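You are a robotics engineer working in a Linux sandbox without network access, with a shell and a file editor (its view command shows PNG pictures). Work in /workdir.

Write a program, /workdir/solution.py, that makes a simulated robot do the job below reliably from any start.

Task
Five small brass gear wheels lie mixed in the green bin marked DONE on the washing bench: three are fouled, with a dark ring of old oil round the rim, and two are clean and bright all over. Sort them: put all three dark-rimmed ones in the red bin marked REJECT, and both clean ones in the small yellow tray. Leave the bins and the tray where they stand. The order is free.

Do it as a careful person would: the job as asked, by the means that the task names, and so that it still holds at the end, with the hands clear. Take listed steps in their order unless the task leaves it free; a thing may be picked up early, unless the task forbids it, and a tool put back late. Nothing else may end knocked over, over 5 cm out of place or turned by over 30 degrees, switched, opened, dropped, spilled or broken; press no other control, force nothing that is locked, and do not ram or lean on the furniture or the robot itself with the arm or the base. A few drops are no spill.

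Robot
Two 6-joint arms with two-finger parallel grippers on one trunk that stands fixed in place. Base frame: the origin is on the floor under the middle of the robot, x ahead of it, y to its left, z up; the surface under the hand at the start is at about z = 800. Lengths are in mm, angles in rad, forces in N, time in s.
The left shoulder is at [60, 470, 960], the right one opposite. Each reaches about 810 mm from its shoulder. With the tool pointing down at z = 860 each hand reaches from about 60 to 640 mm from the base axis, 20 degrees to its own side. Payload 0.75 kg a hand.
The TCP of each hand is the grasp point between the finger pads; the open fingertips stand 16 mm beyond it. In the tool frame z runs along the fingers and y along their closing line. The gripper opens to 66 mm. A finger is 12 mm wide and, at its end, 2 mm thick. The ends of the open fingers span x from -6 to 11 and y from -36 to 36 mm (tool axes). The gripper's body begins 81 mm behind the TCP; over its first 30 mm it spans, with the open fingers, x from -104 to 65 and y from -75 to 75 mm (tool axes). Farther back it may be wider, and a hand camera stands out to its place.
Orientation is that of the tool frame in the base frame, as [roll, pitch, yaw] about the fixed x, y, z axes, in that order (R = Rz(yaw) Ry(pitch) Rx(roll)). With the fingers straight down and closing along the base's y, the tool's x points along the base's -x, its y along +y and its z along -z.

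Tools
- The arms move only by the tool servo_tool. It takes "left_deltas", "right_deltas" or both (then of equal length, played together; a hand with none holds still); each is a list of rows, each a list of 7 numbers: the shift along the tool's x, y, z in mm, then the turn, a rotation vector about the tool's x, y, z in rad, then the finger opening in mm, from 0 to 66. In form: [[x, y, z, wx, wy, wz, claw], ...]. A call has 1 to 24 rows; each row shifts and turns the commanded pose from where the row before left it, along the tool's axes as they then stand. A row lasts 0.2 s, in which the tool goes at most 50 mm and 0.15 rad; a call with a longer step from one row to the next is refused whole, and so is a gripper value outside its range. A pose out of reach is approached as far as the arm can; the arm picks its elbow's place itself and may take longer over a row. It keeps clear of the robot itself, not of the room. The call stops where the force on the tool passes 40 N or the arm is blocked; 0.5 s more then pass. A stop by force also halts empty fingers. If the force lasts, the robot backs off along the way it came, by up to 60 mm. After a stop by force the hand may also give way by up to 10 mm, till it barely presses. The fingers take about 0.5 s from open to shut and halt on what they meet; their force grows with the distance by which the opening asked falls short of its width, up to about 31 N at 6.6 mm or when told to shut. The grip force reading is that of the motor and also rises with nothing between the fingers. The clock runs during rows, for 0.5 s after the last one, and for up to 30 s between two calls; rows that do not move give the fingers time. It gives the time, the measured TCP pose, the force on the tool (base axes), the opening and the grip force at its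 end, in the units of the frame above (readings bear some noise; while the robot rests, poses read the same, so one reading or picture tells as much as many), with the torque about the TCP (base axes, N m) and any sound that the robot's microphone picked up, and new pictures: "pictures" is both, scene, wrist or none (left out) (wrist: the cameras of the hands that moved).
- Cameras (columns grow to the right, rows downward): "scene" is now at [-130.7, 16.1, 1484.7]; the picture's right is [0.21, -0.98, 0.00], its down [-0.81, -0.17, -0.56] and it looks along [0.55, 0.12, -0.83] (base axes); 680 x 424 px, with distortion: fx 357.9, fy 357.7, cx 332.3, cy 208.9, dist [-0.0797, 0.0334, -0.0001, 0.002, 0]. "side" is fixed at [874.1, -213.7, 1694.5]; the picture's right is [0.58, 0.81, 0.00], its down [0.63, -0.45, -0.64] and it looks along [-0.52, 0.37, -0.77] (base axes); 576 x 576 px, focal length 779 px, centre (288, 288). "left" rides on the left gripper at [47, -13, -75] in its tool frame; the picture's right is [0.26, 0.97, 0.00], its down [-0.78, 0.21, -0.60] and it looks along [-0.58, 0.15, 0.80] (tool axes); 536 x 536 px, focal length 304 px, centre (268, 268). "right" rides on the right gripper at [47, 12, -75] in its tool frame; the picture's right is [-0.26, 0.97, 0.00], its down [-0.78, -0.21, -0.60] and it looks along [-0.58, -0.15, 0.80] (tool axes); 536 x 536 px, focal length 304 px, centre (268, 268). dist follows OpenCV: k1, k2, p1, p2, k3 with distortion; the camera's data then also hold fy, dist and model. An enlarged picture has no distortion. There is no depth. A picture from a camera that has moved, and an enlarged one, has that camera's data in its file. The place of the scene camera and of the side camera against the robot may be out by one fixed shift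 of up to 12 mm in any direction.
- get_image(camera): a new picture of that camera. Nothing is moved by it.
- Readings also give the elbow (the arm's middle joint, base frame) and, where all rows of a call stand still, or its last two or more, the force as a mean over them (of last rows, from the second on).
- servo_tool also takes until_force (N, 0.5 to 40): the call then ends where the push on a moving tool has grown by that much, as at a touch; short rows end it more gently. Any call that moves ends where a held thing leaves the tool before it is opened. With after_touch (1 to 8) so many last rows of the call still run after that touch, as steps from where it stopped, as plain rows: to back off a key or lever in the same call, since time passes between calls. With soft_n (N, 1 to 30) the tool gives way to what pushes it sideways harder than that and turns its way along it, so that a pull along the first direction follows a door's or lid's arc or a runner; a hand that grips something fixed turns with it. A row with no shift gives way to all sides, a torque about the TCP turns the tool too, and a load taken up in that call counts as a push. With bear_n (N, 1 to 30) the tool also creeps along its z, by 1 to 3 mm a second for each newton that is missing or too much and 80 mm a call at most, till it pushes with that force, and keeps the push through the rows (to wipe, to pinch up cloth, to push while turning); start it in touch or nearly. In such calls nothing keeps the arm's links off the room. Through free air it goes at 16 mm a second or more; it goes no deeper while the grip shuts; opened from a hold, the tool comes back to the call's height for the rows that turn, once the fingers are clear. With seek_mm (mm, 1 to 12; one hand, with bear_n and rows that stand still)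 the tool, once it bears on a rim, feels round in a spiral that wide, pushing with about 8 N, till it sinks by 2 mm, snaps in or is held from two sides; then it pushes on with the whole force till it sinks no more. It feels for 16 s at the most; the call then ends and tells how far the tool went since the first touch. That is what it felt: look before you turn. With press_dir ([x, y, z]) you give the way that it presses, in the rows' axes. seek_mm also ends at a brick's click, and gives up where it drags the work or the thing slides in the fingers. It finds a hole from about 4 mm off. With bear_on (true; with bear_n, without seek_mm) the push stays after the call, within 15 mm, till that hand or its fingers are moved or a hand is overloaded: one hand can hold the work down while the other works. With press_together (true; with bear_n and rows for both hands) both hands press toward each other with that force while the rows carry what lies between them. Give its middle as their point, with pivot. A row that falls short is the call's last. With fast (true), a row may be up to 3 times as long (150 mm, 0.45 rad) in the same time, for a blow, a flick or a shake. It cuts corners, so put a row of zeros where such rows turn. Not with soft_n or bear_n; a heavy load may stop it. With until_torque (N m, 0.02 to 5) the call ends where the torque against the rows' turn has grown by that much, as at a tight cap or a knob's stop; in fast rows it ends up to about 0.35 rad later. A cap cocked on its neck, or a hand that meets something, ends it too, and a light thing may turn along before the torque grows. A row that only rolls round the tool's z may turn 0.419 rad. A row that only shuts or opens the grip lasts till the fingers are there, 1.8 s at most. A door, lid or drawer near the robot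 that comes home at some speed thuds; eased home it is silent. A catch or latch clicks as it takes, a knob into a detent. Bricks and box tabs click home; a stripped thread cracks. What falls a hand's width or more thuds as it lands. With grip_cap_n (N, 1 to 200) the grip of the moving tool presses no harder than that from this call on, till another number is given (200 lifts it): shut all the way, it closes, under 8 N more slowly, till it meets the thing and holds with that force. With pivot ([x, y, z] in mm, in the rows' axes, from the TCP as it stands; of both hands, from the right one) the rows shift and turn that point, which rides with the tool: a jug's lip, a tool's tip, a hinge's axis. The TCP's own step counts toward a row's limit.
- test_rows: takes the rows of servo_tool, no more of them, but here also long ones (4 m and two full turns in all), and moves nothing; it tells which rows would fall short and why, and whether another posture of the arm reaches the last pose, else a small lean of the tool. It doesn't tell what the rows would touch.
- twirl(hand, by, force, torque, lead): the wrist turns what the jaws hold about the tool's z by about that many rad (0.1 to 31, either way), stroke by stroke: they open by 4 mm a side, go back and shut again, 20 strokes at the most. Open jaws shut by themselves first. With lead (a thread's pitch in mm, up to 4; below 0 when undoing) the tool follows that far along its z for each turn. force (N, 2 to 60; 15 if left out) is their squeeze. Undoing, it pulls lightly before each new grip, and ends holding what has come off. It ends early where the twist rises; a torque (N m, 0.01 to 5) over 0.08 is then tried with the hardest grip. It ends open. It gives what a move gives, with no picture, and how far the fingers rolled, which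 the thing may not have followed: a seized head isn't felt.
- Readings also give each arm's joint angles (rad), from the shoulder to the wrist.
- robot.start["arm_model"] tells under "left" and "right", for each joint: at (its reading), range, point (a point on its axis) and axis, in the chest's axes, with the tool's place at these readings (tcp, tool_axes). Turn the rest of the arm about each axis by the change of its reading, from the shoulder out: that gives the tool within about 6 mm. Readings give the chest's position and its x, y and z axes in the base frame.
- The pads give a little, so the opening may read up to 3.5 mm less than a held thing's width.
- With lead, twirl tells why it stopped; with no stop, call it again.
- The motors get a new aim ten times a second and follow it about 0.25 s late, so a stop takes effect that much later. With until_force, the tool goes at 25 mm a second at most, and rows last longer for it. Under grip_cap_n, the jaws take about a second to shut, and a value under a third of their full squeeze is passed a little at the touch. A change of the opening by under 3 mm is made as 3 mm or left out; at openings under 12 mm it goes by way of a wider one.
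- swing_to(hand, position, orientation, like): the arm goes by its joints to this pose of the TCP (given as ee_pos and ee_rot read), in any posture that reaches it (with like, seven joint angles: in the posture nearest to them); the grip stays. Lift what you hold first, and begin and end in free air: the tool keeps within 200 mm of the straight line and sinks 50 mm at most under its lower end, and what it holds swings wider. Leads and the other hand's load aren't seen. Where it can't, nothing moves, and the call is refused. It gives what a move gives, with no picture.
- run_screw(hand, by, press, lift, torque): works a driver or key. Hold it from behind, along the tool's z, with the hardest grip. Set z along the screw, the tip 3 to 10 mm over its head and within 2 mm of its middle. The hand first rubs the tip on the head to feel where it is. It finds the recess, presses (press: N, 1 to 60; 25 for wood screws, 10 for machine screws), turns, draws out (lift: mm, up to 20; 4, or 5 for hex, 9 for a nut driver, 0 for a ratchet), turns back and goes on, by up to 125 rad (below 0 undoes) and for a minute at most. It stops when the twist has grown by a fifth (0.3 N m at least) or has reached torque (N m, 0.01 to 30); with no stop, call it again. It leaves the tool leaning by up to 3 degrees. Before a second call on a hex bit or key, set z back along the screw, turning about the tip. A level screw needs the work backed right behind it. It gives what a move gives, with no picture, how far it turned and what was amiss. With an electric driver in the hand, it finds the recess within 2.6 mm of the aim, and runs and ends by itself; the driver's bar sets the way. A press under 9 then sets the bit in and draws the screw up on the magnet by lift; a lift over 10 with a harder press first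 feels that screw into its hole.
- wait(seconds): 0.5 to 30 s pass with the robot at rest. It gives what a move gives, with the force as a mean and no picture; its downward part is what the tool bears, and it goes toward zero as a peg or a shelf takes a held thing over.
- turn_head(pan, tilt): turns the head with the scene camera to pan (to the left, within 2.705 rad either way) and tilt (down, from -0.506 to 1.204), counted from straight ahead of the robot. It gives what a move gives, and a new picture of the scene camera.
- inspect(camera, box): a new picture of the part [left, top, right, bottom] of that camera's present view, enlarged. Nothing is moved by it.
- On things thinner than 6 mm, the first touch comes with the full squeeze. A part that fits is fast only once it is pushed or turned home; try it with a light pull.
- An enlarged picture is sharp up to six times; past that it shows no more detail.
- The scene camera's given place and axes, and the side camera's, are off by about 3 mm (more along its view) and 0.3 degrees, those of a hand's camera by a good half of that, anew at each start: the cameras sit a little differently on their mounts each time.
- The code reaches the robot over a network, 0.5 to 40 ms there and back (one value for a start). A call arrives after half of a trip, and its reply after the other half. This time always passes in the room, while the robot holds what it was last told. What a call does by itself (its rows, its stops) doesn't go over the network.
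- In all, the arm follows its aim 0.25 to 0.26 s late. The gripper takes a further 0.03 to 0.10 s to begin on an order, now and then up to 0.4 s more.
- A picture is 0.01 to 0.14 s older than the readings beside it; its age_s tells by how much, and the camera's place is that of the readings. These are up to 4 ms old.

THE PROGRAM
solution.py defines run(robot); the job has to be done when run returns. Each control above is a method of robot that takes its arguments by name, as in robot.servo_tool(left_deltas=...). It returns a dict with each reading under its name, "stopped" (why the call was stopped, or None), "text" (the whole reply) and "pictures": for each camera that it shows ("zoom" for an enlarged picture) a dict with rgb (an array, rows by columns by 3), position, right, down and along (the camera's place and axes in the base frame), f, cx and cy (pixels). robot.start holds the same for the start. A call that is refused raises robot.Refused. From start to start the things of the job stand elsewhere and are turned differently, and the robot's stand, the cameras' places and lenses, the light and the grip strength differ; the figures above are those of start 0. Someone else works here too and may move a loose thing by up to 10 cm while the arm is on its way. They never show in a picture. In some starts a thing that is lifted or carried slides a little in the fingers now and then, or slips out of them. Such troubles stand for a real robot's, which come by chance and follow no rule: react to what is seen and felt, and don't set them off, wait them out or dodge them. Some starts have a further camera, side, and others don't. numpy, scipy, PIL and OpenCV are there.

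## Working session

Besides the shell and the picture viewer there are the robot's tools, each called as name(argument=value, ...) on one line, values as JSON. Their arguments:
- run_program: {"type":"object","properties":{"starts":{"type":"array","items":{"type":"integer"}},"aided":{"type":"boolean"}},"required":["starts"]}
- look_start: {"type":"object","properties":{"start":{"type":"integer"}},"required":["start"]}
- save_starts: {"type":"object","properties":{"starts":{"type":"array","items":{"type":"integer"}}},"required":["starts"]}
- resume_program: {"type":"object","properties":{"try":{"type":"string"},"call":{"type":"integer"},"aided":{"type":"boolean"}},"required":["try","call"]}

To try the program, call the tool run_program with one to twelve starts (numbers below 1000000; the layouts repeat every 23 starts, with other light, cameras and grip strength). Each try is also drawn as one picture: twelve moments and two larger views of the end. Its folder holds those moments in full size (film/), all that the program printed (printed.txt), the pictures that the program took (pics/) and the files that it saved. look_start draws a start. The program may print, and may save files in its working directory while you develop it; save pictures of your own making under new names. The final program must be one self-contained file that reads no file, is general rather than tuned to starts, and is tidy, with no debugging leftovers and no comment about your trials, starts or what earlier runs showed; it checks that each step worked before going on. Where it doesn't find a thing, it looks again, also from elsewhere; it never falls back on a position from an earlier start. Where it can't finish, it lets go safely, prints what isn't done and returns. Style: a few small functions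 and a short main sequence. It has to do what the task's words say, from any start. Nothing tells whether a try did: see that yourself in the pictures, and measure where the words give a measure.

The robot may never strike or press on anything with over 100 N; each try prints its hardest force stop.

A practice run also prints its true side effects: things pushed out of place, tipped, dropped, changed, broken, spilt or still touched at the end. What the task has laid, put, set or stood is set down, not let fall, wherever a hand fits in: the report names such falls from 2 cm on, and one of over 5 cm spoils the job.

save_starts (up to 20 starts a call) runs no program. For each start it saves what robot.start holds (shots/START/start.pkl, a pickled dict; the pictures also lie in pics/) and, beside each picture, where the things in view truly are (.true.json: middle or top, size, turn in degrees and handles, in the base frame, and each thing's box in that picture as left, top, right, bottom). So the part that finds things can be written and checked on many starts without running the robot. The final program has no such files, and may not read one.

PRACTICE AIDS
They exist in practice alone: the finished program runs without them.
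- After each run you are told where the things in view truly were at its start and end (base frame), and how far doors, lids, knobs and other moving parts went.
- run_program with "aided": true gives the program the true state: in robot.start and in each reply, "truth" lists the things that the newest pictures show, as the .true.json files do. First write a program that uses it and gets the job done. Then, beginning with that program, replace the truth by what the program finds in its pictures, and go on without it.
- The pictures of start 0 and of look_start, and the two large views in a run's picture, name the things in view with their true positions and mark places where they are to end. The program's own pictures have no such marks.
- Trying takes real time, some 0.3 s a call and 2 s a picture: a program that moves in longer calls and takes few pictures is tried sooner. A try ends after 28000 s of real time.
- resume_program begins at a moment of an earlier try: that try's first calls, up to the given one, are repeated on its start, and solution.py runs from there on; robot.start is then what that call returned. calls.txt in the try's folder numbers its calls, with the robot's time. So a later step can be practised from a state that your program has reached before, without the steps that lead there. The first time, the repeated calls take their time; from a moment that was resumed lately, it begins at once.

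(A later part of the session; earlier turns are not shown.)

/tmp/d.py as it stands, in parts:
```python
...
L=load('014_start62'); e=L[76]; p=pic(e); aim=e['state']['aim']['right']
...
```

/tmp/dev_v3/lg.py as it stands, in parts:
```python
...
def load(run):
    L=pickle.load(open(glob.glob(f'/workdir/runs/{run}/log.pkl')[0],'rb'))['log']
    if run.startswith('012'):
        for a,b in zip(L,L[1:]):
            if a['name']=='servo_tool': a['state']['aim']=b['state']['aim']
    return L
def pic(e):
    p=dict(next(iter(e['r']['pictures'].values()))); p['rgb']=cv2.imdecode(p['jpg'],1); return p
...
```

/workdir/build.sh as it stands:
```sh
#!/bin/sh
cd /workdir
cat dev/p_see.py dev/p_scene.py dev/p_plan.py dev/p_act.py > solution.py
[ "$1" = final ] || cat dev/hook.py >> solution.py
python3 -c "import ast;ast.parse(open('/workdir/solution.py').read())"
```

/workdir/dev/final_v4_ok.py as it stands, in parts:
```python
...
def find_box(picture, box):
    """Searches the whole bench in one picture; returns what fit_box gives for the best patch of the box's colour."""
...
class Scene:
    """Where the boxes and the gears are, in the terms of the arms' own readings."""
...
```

View /workdir/pics/a.png

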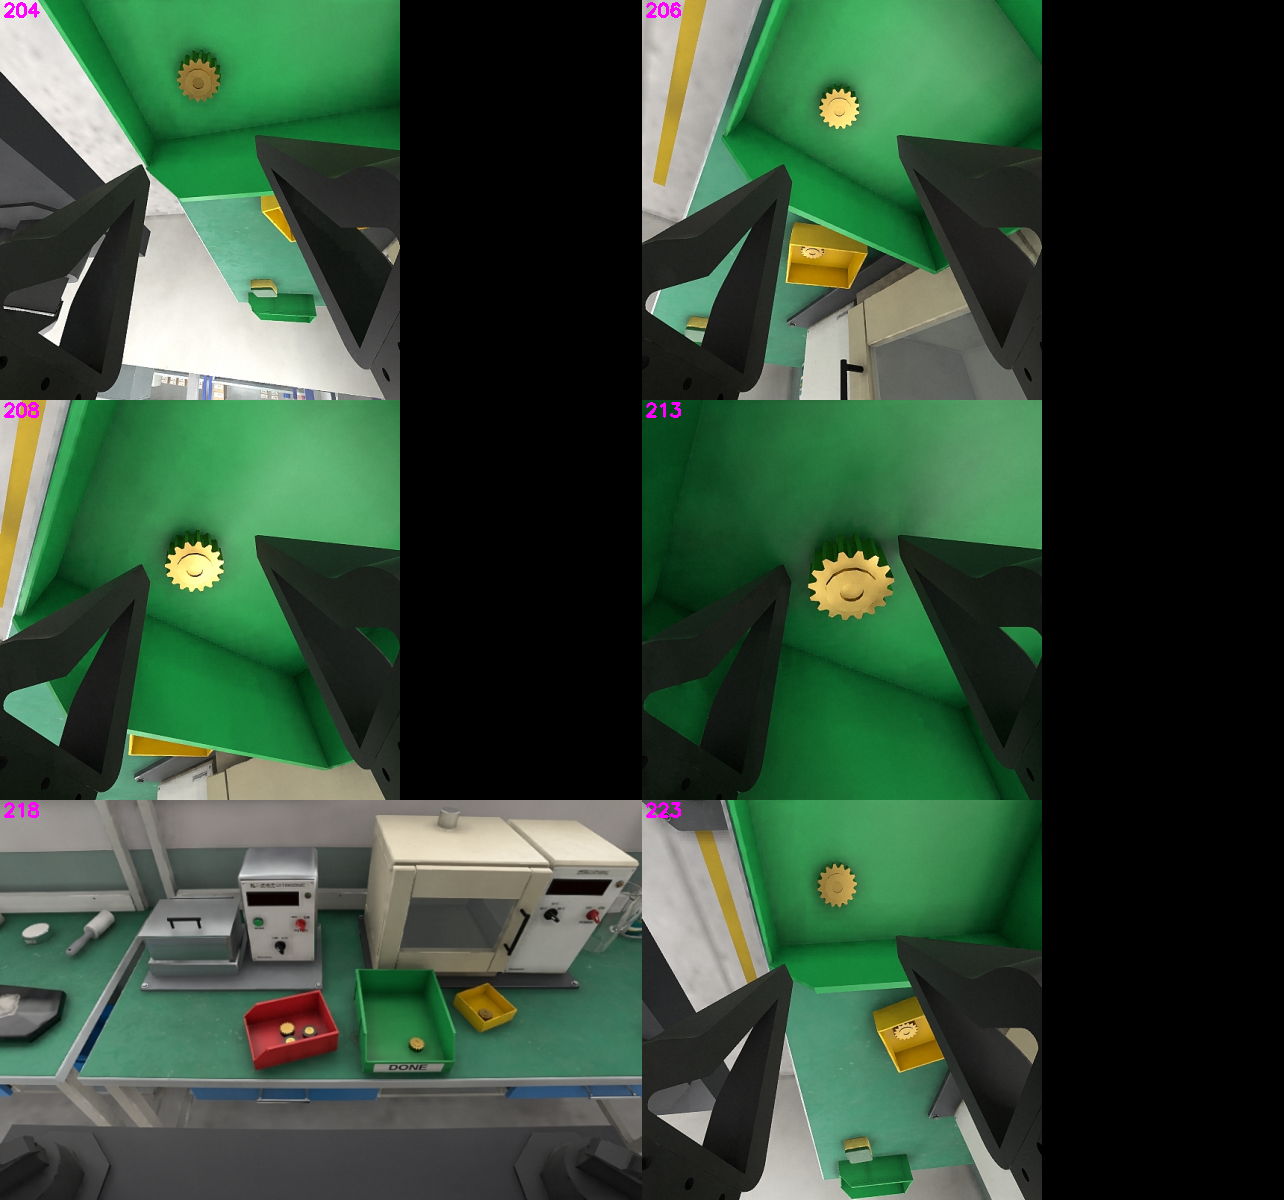

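```bash
cd /workdir && cat > dev/green.py <<'EOF'
import sys
exec(open('/workdir/dev/lg.py').read().split("if __name__")[0])
for pat in sys.argv[1:]:
  for d in sorted(glob.glob(f'/workdir/runs/{pat}')):
    run=d.split('/')[-1]; L=load(run)
    sc=[e for e in L if 'survey' in e['where'] and 'scene_picture' in e['where'] and e['args'].get('pan',0)==0]
    out=[]
    for c in ('green','red','yellow'):
        b=Scene().boxes[c]; P=[find_box(pic(e),b)[0] for e in (sc[0],sc[-1])]
        out.append(f"{c[0]} {np.linalg.norm(P[1][:2]-P[0][:2]):3.0f}" if P[0] is not None and P[1] is not None else '?')
    F=[]
    for i,e in enumerate(L):
        if e['name']=='servo_tool' and 'pick_up' in e['where'] and 'set_opening' in e['where'] and L[i-1]['name']=='get_image':
            h='left' if 'left_deltas' in e['args'] else 'right'
            F.append(f"{L[i-2]['r'][h+'_contact_force'][2]:.0f}>{e['r'][h+'_contact_force'][2]:.0f}"+('!' if e['r']['stopped'] else ''))
    print(run,*out,' Fz',*F)
EOF
python3 dev/green.py '037_*' '036_*' '034_*'
```

```text
037_start224 g   1 r   3 y   3  Fz 19>16 8>8 10>8 9>11 10>12 11>12 6>7 24>-2! 5>11
037_start230 g   2 r   1 y   0  Fz 10>8 5>3 6>8 10>8 5>10 1>2 15>16 7>8
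037_start245 g   4 r   6 y   2  Fz 6>6 6>6 6>9 9>5 13>13 13>9
037_start247 g   1 r   3 y   1  Fz 6>5 4>5 6>6 10>11 10>6
037_start251 g   1 r   1 y   2  Fz 9>6 7>7 5>7 7>10 6>6 15>14
036_start247 g   1 r  33 y  19  Fz 6>5 3>4 9>6 6>7 2>2
034_start224 g   1 r  26 y   3  Fz 9>9 16>14 13>13 18>12 10>13
034_start225 g   1 r   1 y   1  Fz 5>4 1>2 6>4 2>2 2>-1 1>5 8>6 5>3
034_start226 g   2 r   2 y   0  Fz 6>7 6>4 -2>1 6>7 1>2
034_start227 g   1 r   2 y   8  Fz 5>8 6>5 5>6 5>7 2>5 12>14 2>1
034_start228 g   1 r   3 y   3  Fz 6>5 4>9 4>3 6>9 6>3 7>6
034_start229 g   0 r   3 y   6  Fz 5>10 4>7 5>10 7>9 6>5 1>2 5>6 -1>1
034_start230 g   2 r   1 y   1  Fz 8>5 12>12 9>6 10>6 6>11 10>10 10>12 4>5
034_start231 g   1 r   2 y   1  Fz 6>8 5>11 0>3 6>11 5>9 5>1
034_start232 g   1 r   0 y   7  Fz 7>4 6>10 5>5 6>9 0>2 6>8 2>0
034_start233 g   2 r   2 y   1  Fz 5>5 8>8 5>6 18>11 5>10 9>12 6>2
034_start234 g   2 r   7 y   0  Fz 2>2 0>2 -2>0 6>7 2>4
034_start240 g   5 r   1 y   1  Fz 7>8 8>4 6>6 5>5 3>2 5>5 8>7
```

```bash
cd /workdir && ./build.sh final && cp solution.py dev/final_v5.py && diff dev/final_v4.py solution.py; awk 'length>120' solution.py | wc -l; python3 -c "import solution"
```

```text
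622,624c622,628
<     """As best_pose; the gear should come down about as level as it was taken."""
<     return best_pose(scene, hand, spots, None, like,
<                      lambda poses: (np.linalg.norm(tool_lean(poses) - tool_lean(grasp), axis=-1) / 0.3) ** 3)
---
>     """As best_pose; the gear should come down about as level as it was taken, and leave room in the small tray."""
>     def awkwardness(poses):
>         tilt = np.linalg.norm(tool_lean(poses) - tool_lean(grasp), axis=-1)
>         off_middle = np.linalg.norm(poses[:, :2] - scene.boxes["yellow"].xy, axis=-1)
>         return (tilt / 0.3) ** 3 + (np.clip(28.5 - off_middle, 0, 13) / 3) ** 2
> 
>     return best_pose(scene, hand, spots, None, like, awkwardness)
791a796,797
>             if self.scene.held:  # the gear may be down already, and would drag the box along
>                 miss = np.minimum(miss, 0) * (0, 0, 1)
0
```

run_program(starts=[253,254,255,256,257,258,259,260,261,262,263,270])

```text
start 253: the program ran to its end; ended at 323 s after 192 calls; force stops 0; side effects: none; picture: runs/038_start253/film.png
truly, at the start (base frame, mm): oily pinion middle [455.0, 131.0, 812.0], turned 90.0 degrees; inspection reject bin top [452.0, 396.0, 804.0], turned 132.0 degrees; oily pinion middle [405.0, 161.0, 812.0], turned 90.0 degrees; oily pinion middle [505.0, 101.0, 812.0], turned 90.0 degrees; brass pinion middle [405.0, 101.0, 812.0], turned 90.0 degrees; first kit tray top [411.0, -170.0, 803.0], turned -11.0 degrees; brass pinion middle [505.0, 161.0, 812.0], turned 90.0 degrees; parts bin middle [455.0, 131.0, 845.0], turned -90.0 degrees; parts bin middle [452.0, 396.0, 835.0], turned 132.0 degrees; kit tray middle [411.0, -170.0, 820.0], turned -12.0 degrees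; wash button middle [692.0, 195.0, 962.0], slid to -0.0 (shut 0.0, open 4.0); ultrasonic cleaner power switch middle [686.0, 80.0, 957.0], turned to 0.0 degrees (shut 0.0, open 90.0); wash time dial middle [686.0, 140.0, 882.0], turned to 0.0 degrees (shut 0.0, open 60.0); drying cabinet door middle [628.0, -311.0, 1000.0], turned to 0.0 degrees (shut 0.0, open 110.0); cleaner lid middle [737.0, 390.0, 953.0], turned to -0.0 degrees (shut 0.0, open 100.0)
truly, at the end (base frame, mm): oily pinion middle [451.0, 385.0, 812.0], turned 64.0 degrees; inspection reject bin top [452.0, 396.0, 804.0], turned 132.0 degrees; oily pinion middle [413.0, 357.0, 812.0], turned 61.0 degrees; oily pinion middle [470.0, 440.0, 812.0], turned 104.0 degrees; brass pinion middle [412.0, -188.0, 811.0], turned 160.0 degrees; first kit tray top [411.0, -170.0, 803.0], turned -11.0 degrees; brass pinion middle [410.0, -147.0, 811.0], turned 40.0 degrees; parts bin middle [452.0, 396.0, 835.0], turned 132.0 degrees; drying heat dial middle [637.0, -555.0, 1025.0], turned to 0.0 degrees (shut 0.0, open 120.0); drying cabinet power switch middle [636.0, -665.0, 1025.0], turned to 0.0 degrees (shut 0.0, open 90.0); sponge middle [430.0, -880.0, 816.0]
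truly, parts that move: wash button slides from 0 (shut) to 4 (open) mm: -0 at the start, -0 to -0 on the way, -0 at the end; ultrasonic cleaner power switch turns from 0 (shut) to 90 (open) degrees: 0 at the start, 0 to 0 on the way, 0 at the end; wash time dial turns from 0 (shut) to 60 (open) degrees: 0 at the start, 0 to 0 on the way, 0 at the end; drying cabinet door turns from 0 (shut) to 110 (open) degrees: 0 at the start, 0 to 0 on the way, 0 at the end; cleaner lid turns from 0 (shut) to 100 (open) degrees: -0 at the start, -0 to -0 on the way, -0 at the end; drying heat dial turns from 0 (shut) to 120 (open) degrees: 0 at the start, 0 to 0 on the way, 0 at the end; drying cabinet power switch turns from 0 (shut) to 90 (open) degrees: 0 at the start, 0 to 0 on the way, 0 at the end; washing bench first drawer slides from 0 (shut) to 331 (open) mm: 0 at the start, 0 to 0 on the way, 0 at the end
Trouble: the right hand missed the gear.
Done: 3 of 3 fouled gears are in the red box.
Done: 2 of 2 clean gears are in the yellow box.

start 254: the program ran to its end; ended at 244 s after 150 calls; force stops 0; side effects: none; picture: runs/038_start254/film.png
truly, at the start (base frame, mm): oily pinion middle [455.0, -88.0, 812.0], turned 90.0 degrees; inspection reject bin top [373.0, 166.0, 804.0], turned -14.0 degrees; oily pinion middle [405.0, -58.0, 812.0], turned 90.0 degrees; oily pinion middle [505.0, -118.0, 812.0], turned 90.0 degrees; brass pinion middle [405.0, -118.0, 812.0], turned 90.0 degrees; first kit tray top [504.0, -319.0, 803.0], turned 106.0 degrees; brass pinion middle [505.0, -58.0, 812.0], turned 90.0 degrees; parts bin middle [373.0, 166.0, 835.0], turned -14.0 degrees; parts bin middle [455.0, -88.0, 845.0], turned -90.0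 degrees; drying cabinet door middle [628.0, -311.0, 1000.0], turned to 0.0 degrees (shut 0.0, open 110.0); kit tray middle [504.0, -319.0, 820.0], turned 105.0 degrees; ultrasonic cleaner power switch middle [686.0, 80.0, 957.0], turned to 0.0 degrees (shut 0.0, open 90.0); wash button middle [692.0, 195.0, 962.0], slid to -0.0 (shut 0.0, open 4.0); washing bench first drawer middle [498.0, 120.0, 676.0], slid to 0.0 (shut 0.0, open 331.0)
truly, at the end (base frame, mm): oily pinion middle [366.0, 112.0, 812.0], turned 49.0 degrees; inspection reject bin top [372.0, 166.0, 804.0], turned -14.0 degrees; oily pinion middle [396.0, 171.0, 812.0], turned 66.0 degrees; oily pinion middle [383.0, 219.0, 812.0], turned -117.0 degrees; brass pinion middle [505.0, -337.0, 811.0], turned 139.0 degrees; first kit tray top [504.0, -319.0, 803.0], turned 106.0 degrees; brass pinion middle [491.0, -299.0, 811.0], turned 134.0 degrees; drying heat dial middle [636.0, -555.0, 1025.0], turned to 0.0 degrees (shut 0.0, open 120.0); drying cabinet power switch middle [636.0, -665.0, 1025.0], turned to 0.0 degrees (shut 0.0, open 90.0); sponge middle [430.0, -880.0, 816.0]
truly, parts that move: drying cabinet door turns from 0 (shut) to 110 (open) degrees: 0 at the start, 0 to 0 on the way, 0 at the end; ultrasonic cleaner power switch turns from 0 (shut) to 90 (open) degrees: 0 at the start, 0 to 0 on the way, 0 at the end; wash button slides from 0 (shut) to 4 (open) mm: -0 at the start, -0 to -0 on the way, -0 at the end; washing bench first drawer slides from 0 (shut) to 331 (open) mm: 0 at the start, 0 to 0 on the way, 0 at the end; wash time dial turns from 0 (shut) to 60 (open) degrees: 0 at the start, 0 to 0 on the way, 0 at the end; washing bench second drawer slides from 0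 (shut) to 331 (open) mm: 0 at the start, 0 to 0 on the way, 0 at the end; drying heat dial turns from 0 (shut) to 120 (open) degrees: 0 at the start, 0 to 0 on the way, 0 at the end; drying cabinet power switch turns from 0 (shut) to 90 (open) degrees: 0 at the start, 0 to 0 on the way, 0 at the end
Trouble: the fouled gear isn't seen where it was set down.
Done: 3 of 3 fouled gears are in the red box.
Done: 2 of 2 clean gears are in the yellow box.

start 255: the program ran to its end; ended at 428 s after 236 calls; force stops 0; side effects: none; picture: runs/038_start255/film.png
truly, at the start (base frame, mm): oily pinion middle [505.0, 138.0, 812.0], turned 90.0 degrees; inspection reject bin top [453.0, 355.0, 804.0], turned -111.0 degrees; oily pinion middle [455.0, 168.0, 812.0], turned 90.0 degrees; oily pinion middle [555.0, 108.0, 812.0], turned 90.0 degrees; brass pinion middle [455.0, 108.0, 812.0], turned 90.0 degrees; first kit tray top [581.0, -70.0, 803.0], turned -113.0 degrees; brass pinion middle [555.0, 168.0, 812.0], turned 90.0 degrees; parts bin middle [505.0, 138.0, 845.0], turned -90.0 degrees; parts bin middle [453.0, 355.0, 835.0], turned -111.0 degrees; kit tray middle [581.0, -70.0, 820.0], turned -114.0 degrees
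truly, at the end (base frame, mm): oily pinion middle [448.0, 354.0, 812.0], turned 133.0 degrees; inspection reject bin top [453.0, 355.0, 804.0], turned -112.0 degrees; oily pinion middle [506.0, 333.0, 812.0], turned -43.0 degrees; oily pinion middle [415.0, 366.0, 812.0], turned 130.0 degrees; brass pinion middle [565.0, -87.0, 811.0], turned 94.0 degrees; first kit tray top [581.0, -70.0, 803.0], turned -113.0 degrees; brass pinion middle [597.0, -67.0, 811.0], turned -88.0 degrees; parts bin middle [453.0, 355.0, 835.0], turned -112.0 degrees; sponge middle [480.0, -880.0, 816.0]
truly, parts that move: ultrasonic cleaner power switch turns from 0 (shut) to 90 (open) degrees: 0 at the start, 0 to 0 on the way, 0 at the end; wash button slides from 0 (shut) to 4 (open) mm: -0 at the start, -0 to -0 on the way, -0 at the end; wash time dial turns from 0 (shut) to 60 (open) degrees: 0 at the start, 0 to 0 on the way, 0 at the end; washing bench first drawer slides from 0 (shut) to 331 (open) mm: 0 at the start, 0 to 0 on the way, 0 at the end; cleaner lid turns from 0 (shut) to 100 (open) degrees: -0 at the start, -0 to -0 on the way, -0 at the end; drying cabinet door turns from 0 (shut) to 110 (open) degrees: 0 at the start, 0 to 0 on the way, 0 at the end; drying heat dial turns from 0 (shut) to 120 (open) degrees: 0 at the start, 0 to 0 on the way, 0 at the end; drying cabinet power switch turns from 0 (shut) to 90 (open) degrees: 0 at the start, 0 to 0 on the way, 0 at the end
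Trouble: the left hand missed the gear.
Trouble: the gear slipped out of the right hand.
Trouble: the gear slipped out of the right hand.
Done: 3 of 3 fouled gears are in the red box.
Done: 2 of 2 clean gears are in the yellow box.

start 256: the program ran to its end; ended at 332 s after 196 calls; force stops 0; side effects: none; picture: runs/038_start256/film.png
truly, at the start (base frame, mm): oily pinion middle [505.0, 141.0, 812.0], turned 90.0 degrees; inspection reject bin top [506.0, 451.0, 804.0], turned 75.0 degrees; oily pinion middle [455.0, 171.0, 812.0], turned 90.0 degrees; oily pinion middle [555.0, 111.0, 812.0], turned 90.0 degrees; brass pinion middle [455.0, 111.0, 812.0], turned 90.0 degrees; first kit tray top [446.0, -131.0, 803.0], turned 155.0 degrees; brass pinion middle [555.0, 171.0, 812.0], turned 90.0 degrees; parts bin middle [506.0, 451.0, 835.0], turned 75.0 degrees; kit tray middle [446.0, -131.0, 820.0], turned 154.0 degrees; parts bin middle [505.0, 141.0, 845.0], turned -90.0 degrees; wash button middle [742.0, 195.0, 962.0], slid to -0.0 (shut 0.0, open 4.0); cleaner lid middle [788.0, 390.0, 953.0], turned to -0.0 degrees (shut 0.0, open 100.0); wash time dial middle [736.0, 140.0, 882.0], turned to 0.0 degrees (shut 0.0, open 60.0); ultrasonic cleaner power switch middle [736.0, 80.0, 957.0], turned to 0.0 degrees (shut 0.0, open 90.0)
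truly, at the end (base frame, mm): oily pinion middle [550.0, 450.0, 812.0], turned 5.0 degrees; inspection reject bin top [507.0, 450.0, 804.0], turned 75.0 degrees; oily pinion middle [500.0, 450.0, 812.0], turned 87.0 degrees; oily pinion middle [464.0, 452.0, 812.0], turned 130.0 degrees; brass pinion middle [459.0, -114.0, 811.0], turned -134.0 degrees; first kit tray top [446.0, -131.0, 803.0], turned 155.0 degrees; brass pinion middle [439.0, -144.0, 811.0], turned 100.0 degrees; parts bin middle [507.0, 450.0, 835.0], turned 75.0 degrees; sponge middle [480.0, -880.0, 816.0]
truly, parts that move: wash button slides from 0 (shut) to 4 (open) mm: -0 at the start, -0 to -0 on the way, -0 at the end; cleaner lid turns from 0 (shut) to 100 (open) degrees: -0 at the start, -0 to -0 on the way, -0 at the end; wash time dial turns from 0 (shut) to 60 (open) degrees: 0 at the start, 0 to 0 on the way, 0 at the end; ultrasonic cleaner power switch turns from 0 (shut) to 90 (open) degrees: 0 at the start, 0 to 0 on the way, 0 at the end; washing bench first drawer slides from 0 (shut) to 331 (open) mm: 0 at the start, 0 to 0 on the way, 0 at the end; drying cabinet door turns from 0 (shut) to 110 (open) degrees: 0 at the start, 0 to 0 on the way, 0 at the end
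Trouble: the left hand missed the gear.
Done: 3 of 3 fouled gears are in the red box.
Done: 2 of 2 clean gears are in the yellow box.

start 257: the program ran to its end; ended at 251 s after 153 calls; force stops 0; side effects: none; picture: runs/038_start257/film.png
truly, at the start (base frame, mm): oily pinion middle [455.0, -163.0, 812.0], turned 90.0 degrees; inspection reject bin top [406.0, 41.0, 804.0], turned 92.0 degrees; oily pinion middle [405.0, -133.0, 812.0], turned 90.0 degrees; oily pinion middle [505.0, -193.0, 812.0], turned 90.0 degrees; brass pinion middle [405.0, -193.0, 812.0], turned 90.0 degrees; first kit tray top [436.0, -356.0, 803.0], turned 101.0 degrees; brass pinion middle [505.0, -133.0, 812.0], turned 90.0 degrees; parts bin middle [406.0, 41.0, 835.0], turned 92.0 degrees; parts bin middle [455.0, -163.0, 845.0], turned -90.0 degrees; drying cabinet door middle [628.0, -261.0, 1000.0], turned to 0.0 degrees (shut 0.0, open 110.0); kit tray middle [436.0, -356.0, 820.0], turned 100.0 degrees; ultrasonic cleaner power switch middle [686.0, 130.0, 957.0], turned to 0.0 degrees (shut 0.0, open 90.0); drying heat dial middle [637.0, -505.0, 1025.0], turned to 0.0 degrees (shut 0.0, open 120.0)
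truly, at the end (base frame, mm): oily pinion middle [342.0, 48.0, 812.0], turned 131.0 degrees; inspection reject bin top [406.0, 41.0, 804.0], turned 92.0 degrees; oily pinion middle [393.0, 39.0, 812.0], turned 103.0 degrees; oily pinion middle [449.0, 64.0, 812.0], turned -178.0 degrees; brass pinion middle [434.0, -386.0, 811.0], turned 11.0 degrees; first kit tray top [436.0, -356.0, 803.0], turned 101.0 degrees; brass pinion middle [433.0, -330.0, 811.0], turned 126.0 degrees; sponge middle [430.0, -830.0, 816.0]; kit tray middle [436.0, -356.0, 820.0], turned 100.0 degrees; drying cabinet power switch middle [636.0, -615.0, 1025.0], turned to 0.0 degrees (shut 0.0, open 90.0); drying heat dial middle [637.0, -505.0, 1025.0], turned to 0.0 degrees (shut 0.0, open 120.0)
truly, parts that move: drying cabinet door turns from 0 (shut) to 110 (open) degrees: 0 at the start, 0 to 0 on the way, 0 at the end; ultrasonic cleaner power switch turns from 0 (shut) to 90 (open) degrees: 0 at the start, 0 to 0 on the way, 0 at the end; drying heat dial turns from 0 (shut) to 120 (open) degrees: 0 at the start, 0 to 0 on the way, 0 at the end; drying cabinet power switch turns from 0 (shut) to 90 (open) degrees: 0 at the start, 0 to 0 on the way, 0 at the end; washing bench first drawer slides from 0 (shut) to 331 (open) mm: 0 at the start, 0 to 0 on the way, 0 at the end; wash time dial turns from 0 (shut) to 60 (open) degrees: 0 at the start, 0 to 0 on the way, 0 at the end; wash button slides from 0 (shut) to 4 (open) mm: -0 at the start, -0 to -0 on the way, -0 at the end; washing bench second drawer slides from 0 (shut) to 331 (open) mm: 0 at the start, 0 to 0 on the way, 0 at the end
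Trouble: the clean gear has moved.
Done: 3 of 3 fouled gears are in the red box.
Done: 2 of 2 clean gears are in the yellow box.

start 258: the program ran to its end; ended at 244 s after 140 calls; force stops 0; side effects: none; picture: runs/038_start258/film.png
truly, at the start (base frame, mm): oily pinion middle [505.0, 183.0, 812.0], turned 90.0 degrees; inspection reject bin top [498.0, 429.0, 804.0], turned -5.0 degrees; oily pinion middle [455.0, 213.0, 812.0], turned 90.0 degrees; oily pinion middle [555.0, 153.0, 812.0], turned 90.0 degrees; brass pinion middle [455.0, 153.0, 812.0], turned 90.0 degrees; first kit tray top [445.0, -77.0, 803.0], turned -145.0 degrees; brass pinion middle [555.0, 213.0, 812.0], turned 90.0 degrees; kit tray middle [445.0, -77.0, 820.0], turned -147.0 degrees; parts bin middle [498.0, 429.0, 835.0], turned -5.0 degrees; parts bin middle [505.0, 183.0, 845.0], turned -90.0 degrees; wash button middle [742.0, 245.0, 962.0], slid to -0.0 (shut 0.0, open 4.0); ultrasonic cleaner power switch middle [736.0, 130.0, 957.0], turned to 0.0 degrees (shut 0.0, open 90.0); wash time dial middle [736.0, 190.0, 882.0], turned to 0.0 degrees (shut 0.0, open 60.0); cleaner lid middle [787.0, 440.0, 953.0], turned to -0.0 degrees (shut 0.0, open 100.0)
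truly, at the end (base frame, mm): oily pinion middle [496.0, 422.0, 812.0], turned 87.0 degrees; inspection reject bin top [498.0, 429.0, 804.0], turned -5.0 degrees; oily pinion middle [497.0, 472.0, 812.0], turned 110.0 degrees; oily pinion middle [494.0, 373.0, 812.0], turned 56.0 degrees; brass pinion middle [449.0, -106.0, 811.0], turned 94.0 degrees; first kit tray top [439.0, -73.0, 803.0], turned -145.0 degrees; brass pinion middle [420.0, -83.0, 811.0], turned -67.0 degrees; parts bin middle [498.0, 429.0, 835.0], turned -5.0 degrees; sponge middle [480.0, -830.0, 816.0]
truly, parts that move: wash button slides from 0 (shut) to 4 (open) mm: -0 at the start, -0 to -0 on the way, -0 at the end; ultrasonic cleaner power switch turns from 0 (shut) to 90 (open) degrees: 0 at the start, 0 to 0 on the way, 0 at the end; wash time dial turns from 0 (shut) to 60 (open) degrees: 0 at the start, 0 to 0 on the way, 0 at the end; cleaner lid turns from 0 (shut) to 100 (open) degrees: -0 at the start, -0 to -0 on the way, -0 at the end; washing bench first drawer slides from 0 (shut) to 331 (open) mm: 0 at the start, 0 to 0 on the way, 0 at the end; drying cabinet door turns from 0 (shut) to 110 (open) degrees: 0 at the start, 0 to 0 on the way, 0 at the end
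Trouble: the left hand missed the gear.
Done: 3 of 3 fouled gears are in the red box.
Done: 2 of 2 clean gears are in the yellow box.

start 259: the program ran to its end; ended at 214 s after 136 calls; force stops 1, the hardest at 40 N; side effects: none; picture: runs/038_start259/film.png
truly, at the start (base frame, mm): oily pinion middle [455.0, 161.0, 812.0], turned 90.0 degrees; inspection reject bin top [414.0, 443.0, 804.0], turned -175.0 degrees; oily pinion middle [405.0, 191.0, 812.0], turned 90.0 degrees; oily pinion middle [505.0, 131.0, 812.0], turned 90.0 degrees; brass pinion middle [405.0, 131.0, 812.0], turned 90.0 degrees; first kit tray top [440.0, -68.0, 803.0], turned 163.0 degrees; brass pinion middle [505.0, 191.0, 812.0], turned 90.0 degrees; kit tray middle [440.0, -68.0, 820.0], turned 161.0 degrees; parts bin middle [414.0, 443.0, 835.0], turned -175.0 degrees; parts bin middle [455.0, 161.0, 845.0], turned -90.0 degrees; wash button middle [692.0, 245.0, 962.0], slid to -0.0 (shut 0.0, open 4.0); cleaner lid middle [737.0, 440.0, 953.0], turned to -0.0 degrees (shut 0.0, open 100.0); ultrasonic cleaner power switch middle [686.0, 130.0, 957.0], turned to 0.0 degrees (shut 0.0, open 90.0); drying cabinet door middle [628.0, -261.0, 1000.0], turned to 0.0 degrees (shut 0.0, open 110.0)
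truly, at the end (base frame, mm): oily pinion middle [400.0, 433.0, 812.0], turned 91.0 degrees; inspection reject bin top [414.0, 443.0, 804.0], turned -175.0 degrees; oily pinion middle [411.0, 389.0, 812.0], turned 81.0 degrees; oily pinion middle [398.0, 490.0, 812.0], turned 69.0 degrees; brass pinion middle [445.0, -85.0, 811.0], turned 98.0 degrees; first kit tray top [439.0, -62.0, 803.0], turned 161.0 degrees; brass pinion middle [429.0, -38.0, 811.0], turned 20.0 degrees; parts bin middle [414.0, 443.0, 835.0], turned -175.0 degrees; sponge middle [430.0, -830.0, 816.0]; drying cabinet power switch middle [636.0, -615.0, 1025.0], turned to 0.0 degrees (shut 0.0, open 90.0); drying heat dial middle [637.0, -505.0, 1025.0], turned to 0.0 degrees (shut 0.0, open 120.0)
truly, parts that move: wash button slides from 0 (shut) to 4 (open) mm: -0 at the start, -0 to -0 on the way, -0 at the end; cleaner lid turns from 0 (shut) to 100 (open) degrees: -0 at the start, -0 to -0 on the way, -0 at the end; ultrasonic cleaner power switch turns from 0 (shut) to 90 (open) degrees: 0 at the start, 0 to 0 on the way, 0 at the end; drying cabinet door turns from 0 (shut) to 110 (open) degrees: 0 at the start, 0 to 0 on the way, 0 at the end; drying cabinet power switch turns from 0 (shut) to 90 (open) degrees: 0 at the start, 0 to 0 on the way, 0 at the end; drying heat dial turns from 0 (shut) to 120 (open) degrees: 0 at the start, 0 to 0 on the way, 0 at the end; wash time dial turns from 0 (shut) to 60 (open) degrees: 0 at the start, 0 to 0 on the way, 0 at the end; washing bench first drawer slides from 0 (shut) to 331 (open) mm: 0 at the start, 0 to 0 on the way, 0 at the end
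Trouble: the left hand missed the gear.
Done: 3 of 3 fouled gears are in the red box.
Done: 2 of 2 clean gears are in the yellow box.

start 260: the program ran to its end; ended at 184 s after 112 calls; force stops 0; side effects: none; picture: runs/038_start260/film.png
truly, at the start (base frame, mm): oily pinion middle [505.0, -197.0, 812.0], turned 90.0 degrees; inspection reject bin top [465.0, 46.0, 804.0], turned 43.0 degrees; oily pinion middle [455.0, -167.0, 812.0], turned 90.0 degrees; oily pinion middle [555.0, -227.0, 812.0], turned 90.0 degrees; brass pinion middle [455.0, -227.0, 812.0], turned 90.0 degrees; first kit tray top [461.0, -426.0, 803.0], turned -120.0 degrees; brass pinion middle [555.0, -167.0, 812.0], turned 90.0 degrees; parts bin middle [465.0, 46.0, 835.0], turned 43.0 degrees; parts bin middle [505.0, -197.0, 845.0], turned -90.0 degrees; kit tray middle [461.0, -426.0, 820.0], turned -122.0 degrees
truly, at the end (base frame, mm): oily pinion middle [459.0, 42.0, 812.0], turned 23.0 degrees; inspection reject bin top [465.0, 46.0, 804.0], turned 43.0 degrees; oily pinion middle [491.0, 9.0, 812.0], turned 22.0 degrees; oily pinion middle [426.0, 79.0, 812.0], turned -168.0 degrees; brass pinion middle [441.0, -443.0, 811.0], turned 72.0 degrees; first kit tray top [461.0, -426.0, 803.0], turned -120.0 degrees; brass pinion middle [473.0, -400.0, 811.0], turned 81.0 degrees; kit tray middle [461.0, -426.0, 820.0], turned -122.0 degrees
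truly, parts that move: drying cabinet door turns from 0 (shut) to 110 (open) degrees: 0 at the start, 0 to 0 on the way, 0 at the end; ultrasonic cleaner power switch turns from 0 (shut) to 90 (open) degrees: 0 at the start, 0 to 0 on the way, 0 at the end; washing bench first drawer slides from 0 (shut) to 331 (open) mm: 0 at the start, 0 to 0 on the way, 0 at the end; wash time dial turns from 0 (shut) to 60 (open) degrees: 0 at the start, 0 to 0 on the way, 0 at the end; drying heat dial turns from 0 (shut) to 120 (open) degrees: 0 at the start, 0 to 0 on the way, 0 at the end; drying cabinet power switch turns from 0 (shut) to 90 (open) degrees: 0 at the start, 0 to 0 on the way, 0 at the end; washing bench second drawer slides from 0 (shut) to 331 (open) mm: 0 at the start, 0 to 0 on the way, 0 at the end; wash button slides from 0 (shut) to 4 (open) mm: -0 at the start, -0 to -0 on the way, -0 at the end
Done: 3 of 3 fouled gears are in the red box.
Done: 2 of 2 clean gears are in the yellow box.

start 261: the program ran to its end; ended at 216 s after 130 calls; force stops 0; side effects: none; picture: runs/038_start261/film.png
truly, at the start (base frame, mm): oily pinion middle [455.0, 116.0, 812.0], turned 90.0 degrees; inspection reject bin top [480.0, 379.0, 804.0], turned 6.0 degrees; oily pinion middle [405.0, 146.0, 812.0], turned 90.0 degrees; oily pinion middle [505.0, 86.0, 812.0], turned 90.0 degrees; brass pinion middle [405.0, 86.0, 812.0], turned 90.0 degrees; first kit tray top [368.0, -100.0, 803.0], turned 102.0 degrees; brass pinion middle [505.0, 146.0, 812.0], turned 90.0 degrees; kit tray middle [368.0, -100.0, 820.0], turned 100.0 degrees; parts bin middle [455.0, 116.0, 845.0], turned -90.0 degrees; parts bin middle [480.0, 379.0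, 835.0], turned 6.0 degrees; ultrasonic cleaner power switch middle [686.0, 80.0, 957.0], turned to 0.0 degrees (shut 0.0, open 90.0); drying cabinet door middle [628.0, -311.0, 1000.0], turned to 0.0 degrees (shut 0.0, open 110.0)
truly, at the end (base frame, mm): oily pinion middle [475.0, 327.0, 812.0], turned 3.0 degrees; inspection reject bin top [480.0, 379.0, 804.0], turned 6.0 degrees; oily pinion middle [477.0, 373.0, 812.0], turned 126.0 degrees; oily pinion middle [469.0, 436.0, 812.0], turned -171.0 degrees; brass pinion middle [382.0, -121.0, 811.0], turned 101.0 degrees; first kit tray top [367.0, -99.0, 803.0], turned 102.0 degrees; brass pinion middle [355.0, -89.0, 811.0], turned -84.0 degrees; parts bin middle [480.0, 379.0, 835.0], turned 6.0 degrees; drying heat dial middle [636.0, -555.0, 1025.0], turned to 0.0 degrees (shut 0.0, open 120.0); drying cabinet power switch middle [636.0, -665.0, 1025.0], turned to 0.0 degrees (shut 0.0, open 90.0); sponge middle [430.0, -880.0, 816.0]
truly, parts that move: ultrasonic cleaner power switch turns from 0 (shut) to 90 (open) degrees: 0 at the start, 0 to 0 on the way, 0 at the end; drying cabinet door turns from 0 (shut) to 110 (open) degrees: 0 at the start, 0 to 0 on the way, 0 at the end; drying heat dial turns from 0 (shut) to 120 (open) degrees: 0 at the start, 0 to 0 on the way, 0 at the end; drying cabinet power switch turns from 0 (shut) to 90 (open) degrees: 0 at the start, 0 to 0 on the way, 0 at the end; wash time dial turns from 0 (shut) to 60 (open) degrees: 0 at the start, 0 to 0 on the way, 0 at the end; wash button slides from 0 (shut) to 4 (open) mm: -0 at the start, -0 to -0 on the way, -0 at the end; washing bench first drawer slides from 0 (shut) to 331 (open) mm: 0 at the start, 0 to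 0 on the way, 0 at the end; cleaner lid turns from 0 (shut) to 100 (open) degrees: -0 at the start, -0 to -0 on the way, -0 at the end
Trouble: the fouled gear has moved.
Done: 3 of 3 fouled gears are in the red box.
Done: 2 of 2 clean gears are in the yellow box.

start 262: the program ran to its end; ended at 194 s after 118 calls; force stops 0; side effects: none; picture: runs/038_start262/film.png
truly, at the start (base frame, mm): oily pinion middle [405.0, 160.0, 812.0], turned 90.0 degrees; inspection reject bin top [374.0, 448.0, 804.0], turned 154.0 degrees; oily pinion middle [355.0, 190.0, 812.0], turned 90.0 degrees; oily pinion middle [455.0, 130.0, 812.0], turned 90.0 degrees; brass pinion middle [355.0, 130.0, 812.0], turned 90.0 degrees; first kit tray top [420.0, -47.0, 803.0], turned -179.0 degrees; brass pinion middle [455.0, 190.0, 812.0], turned 90.0 degrees; drying heat dial middle [586.0, -505.0, 1025.0], turned to 0.0 degrees (shut 0.0, open 120.0); drying cabinet power switch middle [586.0, -615.0, 1025.0], turned to 0.0 degrees (shut 0.0, open 90.0); parts bin middle [374.0, 448.0, 835.0], turned 154.0 degrees; drying cabinet door middle [578.0, -261.0, 1000.0], turned to 0.0 degrees (shut 0.0, open 110.0); wash button middle [642.0, 245.0, 962.0], slid to -0.0 (shut 0.0, open 4.0); parts bin middle [405.0, 160.0, 845.0], turned -90.0 degrees; cleaner lid middle [688.0, 440.0, 953.0], turned to -0.0 degrees (shut 0.0, open 100.0); wash time dial middle [636.0, 190.0, 882.0], turned to 0.0 degrees (shut 0.0, open 60.0); ultrasonic cleaner power switch middle [636.0, 130.0, 957.0], turned to 0.0 degrees (shut 0.0, open 90.0)
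truly, at the end (base frame, mm): oily pinion middle [377.0, 452.0, 812.0], turned 90.0 degrees; inspection reject bin top [374.0, 448.0, 804.0], turned 154.0 degrees; oily pinion middle [343.0, 399.0, 812.0], turned 88.0 degrees; oily pinion middle [392.0, 499.0, 812.0], turned 28.0 degrees; brass pinion middle [429.0, -65.0, 811.0], turned 90.0 degrees; first kit tray top [420.0, -47.0, 803.0], turned -179.0 degrees; brass pinion middle [417.0, -16.0, 811.0], turned 127.0 degrees; parts bin middle [374.0, 448.0, 835.0], turned 154.0 degrees; drying cabinet power switch middle [586.0, -615.0, 1025.0], turned to 0.0 degrees (shut 0.0, open 90.0); sponge middle [380.0, -830.0, 816.0]; drying heat dial middle [586.0, -505.0, 1025.0], turned to 0.0 degrees (shut 0.0, open 120.0); washing bench second drawer middle [448.0, -670.0, 676.0], slid to 0.0 (shut 0.0, open 331.0)
truly, parts that move: drying heat dial turns from 0 (shut) to 120 (open) degrees: 0 at the start, 0 to 0 on the way, 0 at the end; drying cabinet power switch turns from 0 (shut) to 90 (open) degrees: 0 at the start, 0 to 0 on the way, 0 at the end; drying cabinet door turns from 0 (shut) to 110 (open) degrees: 0 at the start, 0 to 0 on the way, 0 at the end; wash button slides from 0 (shut) to 4 (open) mm: -0 at the start, -0 to -0 on the way, -0 at the end; cleaner lid turns from 0 (shut) to 100 (open) degrees: -0 at the start, -0 to -0 on the way, -0 at the end; wash time dial turns from 0 (shut) to 60 (open) degrees: 0 at the start, 0 to 0 on the way, 0 at the end; ultrasonic cleaner power switch turns from 0 (shut) to 90 (open) degrees: 0 at the start, 0 to 0 on the way, 0 at the end; washing bench second drawer slides from 0 (shut) to 331 (open) mm: 0 at the start, 0 to 0 on the way, 0 at the end
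Done: 3 of 3 fouled gears are in the red box.
Done: 2 of 2 clean gears are in the yellow box.

start 263: the program ran to its end; ended at 335 s after 194 calls; force stops 0; side effects: none; picture: runs/038_start263/film.png
truly, at the start (base frame, mm): oily pinion middle [505.0, 11.0, 812.0], turned 90.0 degrees; inspection reject bin top [435.0, 243.0, 804.0], turned 83.0 degrees; oily pinion middle [455.0, 41.0, 812.0], turned 90.0 degrees; oily pinion middle [555.0, -19.0, 812.0], turned 90.0 degrees; brass pinion middle [455.0, -19.0, 812.0], turned 90.0 degrees; first kit tray top [475.0, -227.0, 803.0], turned 44.0 degrees; brass pinion middle [555.0, 41.0, 812.0], turned 90.0 degrees; parts bin middle [435.0, 243.0, 835.0], turned 83.0 degrees; parts bin middle [505.0, 11.0, 845.0], turned -90.0 degrees; kit tray middle [475.0, -227.0, 820.0], turned 43.0 degrees; wash button middle [742.0, 145.0, 962.0], slid to -0.0 (shut 0.0, open 4.0)
truly, at the end (base frame, mm): oily pinion middle [482.0, 240.0, 812.0], turned 134.0 degrees; inspection reject bin top [435.0, 243.0, 804.0], turned 83.0 degrees; oily pinion middle [422.0, 236.0, 812.0], turned 92.0 degrees; oily pinion middle [386.0, 240.0, 819.0], turned -17.0 degrees; brass pinion middle [453.0, -217.0, 811.0], turned 139.0 degrees; first kit tray top [475.0, -227.0, 803.0], turned 44.0 degrees; brass pinion middle [489.0, -251.0, 811.0], turned 49.0 degrees
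truly, parts that move: wash button slides from 0 (shut) to 4 (open) mm: -0 at the start, -0 to -0 on the way, -0 at the end; ultrasonic cleaner power switch turns from 0 (shut) to 90 (open) degrees: 0 at the start, 0 to 0 on the way, 0 at the end; washing bench first drawer slides from 0 (shut) to 331 (open) mm: 0 at the start, 0 to 0 on the way, 0 at the end; wash time dial turns from 0 (shut) to 60 (open) degrees: 0 at the start, 0 to 0 on the way, 0 at the end; cleaner lid turns from 0 (shut) to 100 (open) degrees: -0 at the start, -0 to -0 on the way, -0 at the end; drying cabinet door turns from 0 (shut) to 110 (open) degrees: 0 at the start, 0 to 0 on the way, 0 at the end; drying heat dial turns from 0 (shut) to 120 (open) degrees: 0 at the start, 0 to 0 on the way, 0 at the end
Trouble: the clean gear has moved.
Trouble: the gear slipped out of the left hand.
Trouble: the fouled gear isn't seen where it was set down.
Trouble: the gear slipped out of the right hand.
Done: 3 of 3 fouled gears are in the red box.
Done: 2 of 2 clean gears are in the yellow box.

start 270: the program ran to its end; ended at 274 s after 183 calls; force stops 0; side effects: none; picture: runs/038_start270/film.png
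truly, at the start (base frame, mm): oily pinion middle [455.0, -218.0, 812.0], turned 90.0 degrees; inspection reject bin top [431.0, 55.0, 804.0], turned -164.0 degrees; oily pinion middle [405.0, -188.0, 812.0], turned 90.0 degrees; oily pinion middle [505.0, -248.0, 812.0], turned 90.0 degrees; brass pinion middle [405.0, -248.0, 812.0], turned 90.0 degrees; first kit tray top [516.0, -458.0, 803.0], turned 113.0 degrees; brass pinion middle [505.0, -188.0, 812.0], turned 90.0 degrees; parts bin middle [431.0, 55.0, 835.0], turned -164.0 degrees; parts bin middle [455.0, -218.0, 845.0], turned -90.0 degrees; drying cabinet door middle [628.0, -361.0, 1000.0], turned to 0.0 degrees (shut 0.0, open 110.0); ultrasonic cleaner power switch middle [686.0, 30.0, 957.0], turned to 0.0 degrees (shut 0.0, open 90.0); wash button middle [692.0, 145.0, 962.0], slid to -0.0 (shut 0.0, open 4.0); washing bench first drawer middle [498.0, 70.0, 676.0], slid to 0.0 (shut 0.0, open 331.0); wash time dial middle [686.0, 90.0, 882.0], turned to 0.0 degrees (shut 0.0, open 60.0)
truly, at the end (base frame, mm): oily pinion middle [404.0, 56.0, 812.0], turned 52.0 degrees; inspection reject bin top [429.0, 55.0, 804.0], turned -163.0 degrees; oily pinion middle [441.0, 0.0, 812.0], turned 123.0 degrees; oily pinion middle [451.0, 51.0, 812.0], turned 144.0 degrees; brass pinion middle [479.0, -457.0, 811.0], turned 55.0 degrees; first kit tray top [514.0, -457.0, 803.0], turned 114.0 degrees; brass pinion middle [521.0, -450.0, 811.0], turned -15.0 degrees; kit tray middle [514.0, -457.0, 820.0], turned 113.0 degrees; drying heat dial middle [637.0, -605.0, 1025.0], turned to 0.0 degrees (shut 0.0, open 120.0); drying cabinet power switch middle [636.0, -715.0, 1025.0], turned to 0.0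 degrees (shut 0.0, open 90.0); side panel middle [505.0, 840.0, 815.0], turned -90.0 degrees
truly, parts that move: drying cabinet door turns from 0 (shut) to 110 (open) degrees: 0 at the start, 0 to 0 on the way, 0 at the end; ultrasonic cleaner power switch turns from 0 (shut) to 90 (open) degrees: 0 at the start, 0 to 0 on the way, 0 at the end; wash button slides from 0 (shut) to 4 (open) mm: -0 at the start, -0 to -0 on the way, -0 at the end; washing bench first drawer slides from 0 (shut) to 331 (open) mm: 0 at the start, 0 to 0 on the way, 0 at the end; wash time dial turns from 0 (shut) to 60 (open) degrees: 0 at the start, 0 to 0 on the way, 0 at the end; drying heat dial turns from 0 (shut) to 120 (open) degrees: 0 at the start, 0 to 0 on the way, 0 at the end; drying cabinet power switch turns from 0 (shut) to 90 (open) degrees: 0 at the start, 0 to 0 on the way, 0 at the end; washing bench second drawer slides from 0 (shut) to 331 (open) mm: 0 at the start, 0 to 0 on the way, 0 at the end
Trouble: the gear slipped out of the right hand.
Trouble: something is in the way of the right hand.
Done: 3 of 3 fouled gears are in the red box.
Done: 2 of 2 clean gears are in the yellow box.
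```

```bash
cd /workdir && cat > /tmp/chk.py <<'EOF'
import numpy as np
D={253:((452,396,132),(452,396,132),[(451,385),(413,357),(470,440)],(411,-170,-11),(411,-170,-11),[(412,-188),(410,-147)]),
254:((373,166,-14),(372,166,-14),[(366,112),(396,171),(383,219)],(504,-319,106),(504,-319,106),[(505,-337),(491,-299)]),
255:((453,355,-111),(453,355,-112),[(448,354),(506,333),(415,366)],(581,-70,-113),(581,-70,-113),[(565,-87),(597,-67)]),
256:((506,451,75),(507,450,75),[(550,450),(500,450),(464,452)],(446,-131,155),(446,-131,155),[(459,-114),(439,-144)]),
257:((406,41,92),(406,41,92),[(342,48),(393,39),(449,64)],(436,-356,101),(436,-356,101),[(434,-386),(433,-330)]),
258:((498,429,-5),(498,429,-5),[(496,422),(497,472),(494,373)],(445,-77,-145),(439,-73,-145),[(449,-106),(420,-83)]),
259:((414,443,-175),(414,443,-175),[(400,433),(411,389),(398,490)],(440,-68,163),(439,-62,161),[(445,-85),(429,-38)]),
260:((465,46,43),(465,46,43),[(459,42),(491,9),(426,79)],(461,-426,-120),(461,-426,-120),[(441,-443),(473,-400)]),
261:((480,379,6),(480,379,6),[(475,327),(477,373),(469,436)],(368,-100,102),(367,-99,102),[(382,-121),(355,-89)]),
262:((374,448,154),(374,448,154),[(377,452),(343,399),(392,499)],(420,-47,-179),(420,-47,-179),[(429,-65),(417,-16)]),
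263:((435,243,83),(435,243,83),[(482,240),(422,236),(386,240)],(475,-227,44),(475,-227,44),[(453,-217),(489,-251)]),
270:((431,55,-164),(429,55,-163),[(404,56),(441,0),(451,51)],(516,-458,113),(514,-457,114),[(479,-457),(521,-450)])}
def loc(b,g):
    a=np.radians(b[2]);R=np.array([[np.cos(a),-np.sin(a)],[np.sin(a),np.cos(a)]]);return (np.array(g)-b[:2])@R
for s,(r0,r1,fg,y0,y1,cg) in D.items():
    print(s,'red moved %.0f'%np.hypot(*np.subtract(r1,r0)[:2]),'inside by',(np.array([70,100])-abs(loc(r1,fg))).min().round(),
     '| tray moved %.0f'%np.hypot(*np.subtract(y1,y0)[:2]),'inside by',(55-abs(loc(y1,cg))).min().round())
EOF
python3 /tmp/chk.py; cat runs/038_*/printed.txt | grep -c "slipped"; cat runs/038_*/printed.txt | grep -c "missed"; cmp solution.py runs/038_start270/solution.py && echo identical
python3 - <<'EOF'
from PIL import Image
import glob
W=Image.new('RGB',(4*340,3*170))
for i,d in enumerate(sorted(glob.glob('/workdir/runs/038_*'))):
    im=Image.open(sorted(glob.glob(d+'/film/*.png'))[-1]).convert('RGB'); w,h=im.size
    W.paste(im.crop((int(w*.22),int(h*.32),int(w*.82),int(h*.8))).resize((340,170),Image.LANCZOS),((i%4)*340,(i//4)*170))
z=sorted(glob.glob('/workdir/runs/038_start263/pics/*zoom.png'))[-2]
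Z=Image.open(z).convert('RGB'); Z.thumbnail((600,400)); A=Image.new('RGB',(1360,510+Z.size[1])); A.paste(W,(0,0)); A.paste(Z,(0,510)); A.save('/workdir/pics/ends.png')
EOF
```

```text
253 red moved 0 inside by 45.0 | tray moved 0 inside by 33.0
254 red moved 1 inside by 46.0 | tray moved 0 inside by 32.0
255 red moved 0 inside by 43.0 | tray moved 0 inside by 33.0
256 red moved 1 inside by 58.0 | tray moved 0 inside by 34.0
257 red moved 0 inside by 36.0 | tray moved 0 inside by 26.0
258 red moved 0 inside by 44.0 | tray moved 7 inside by 22.0
259 red moved 0 inside by 46.0 | tray moved 6 inside by 35.0
260 red moved 0 inside by 49.0 | tray moved 0 inside by 26.0
261 red moved 0 inside by 42.0 | tray moved 1 inside by 30.0
262 red moved 0 inside by 42.0 | tray moved 0 inside by 24.0
263 red moved 0 inside by 52.0 | tray moved 0 inside by 28.0
270 red moved 2 inside by 44.0 | tray moved 2 inside by 23.0
5
5
identical
```

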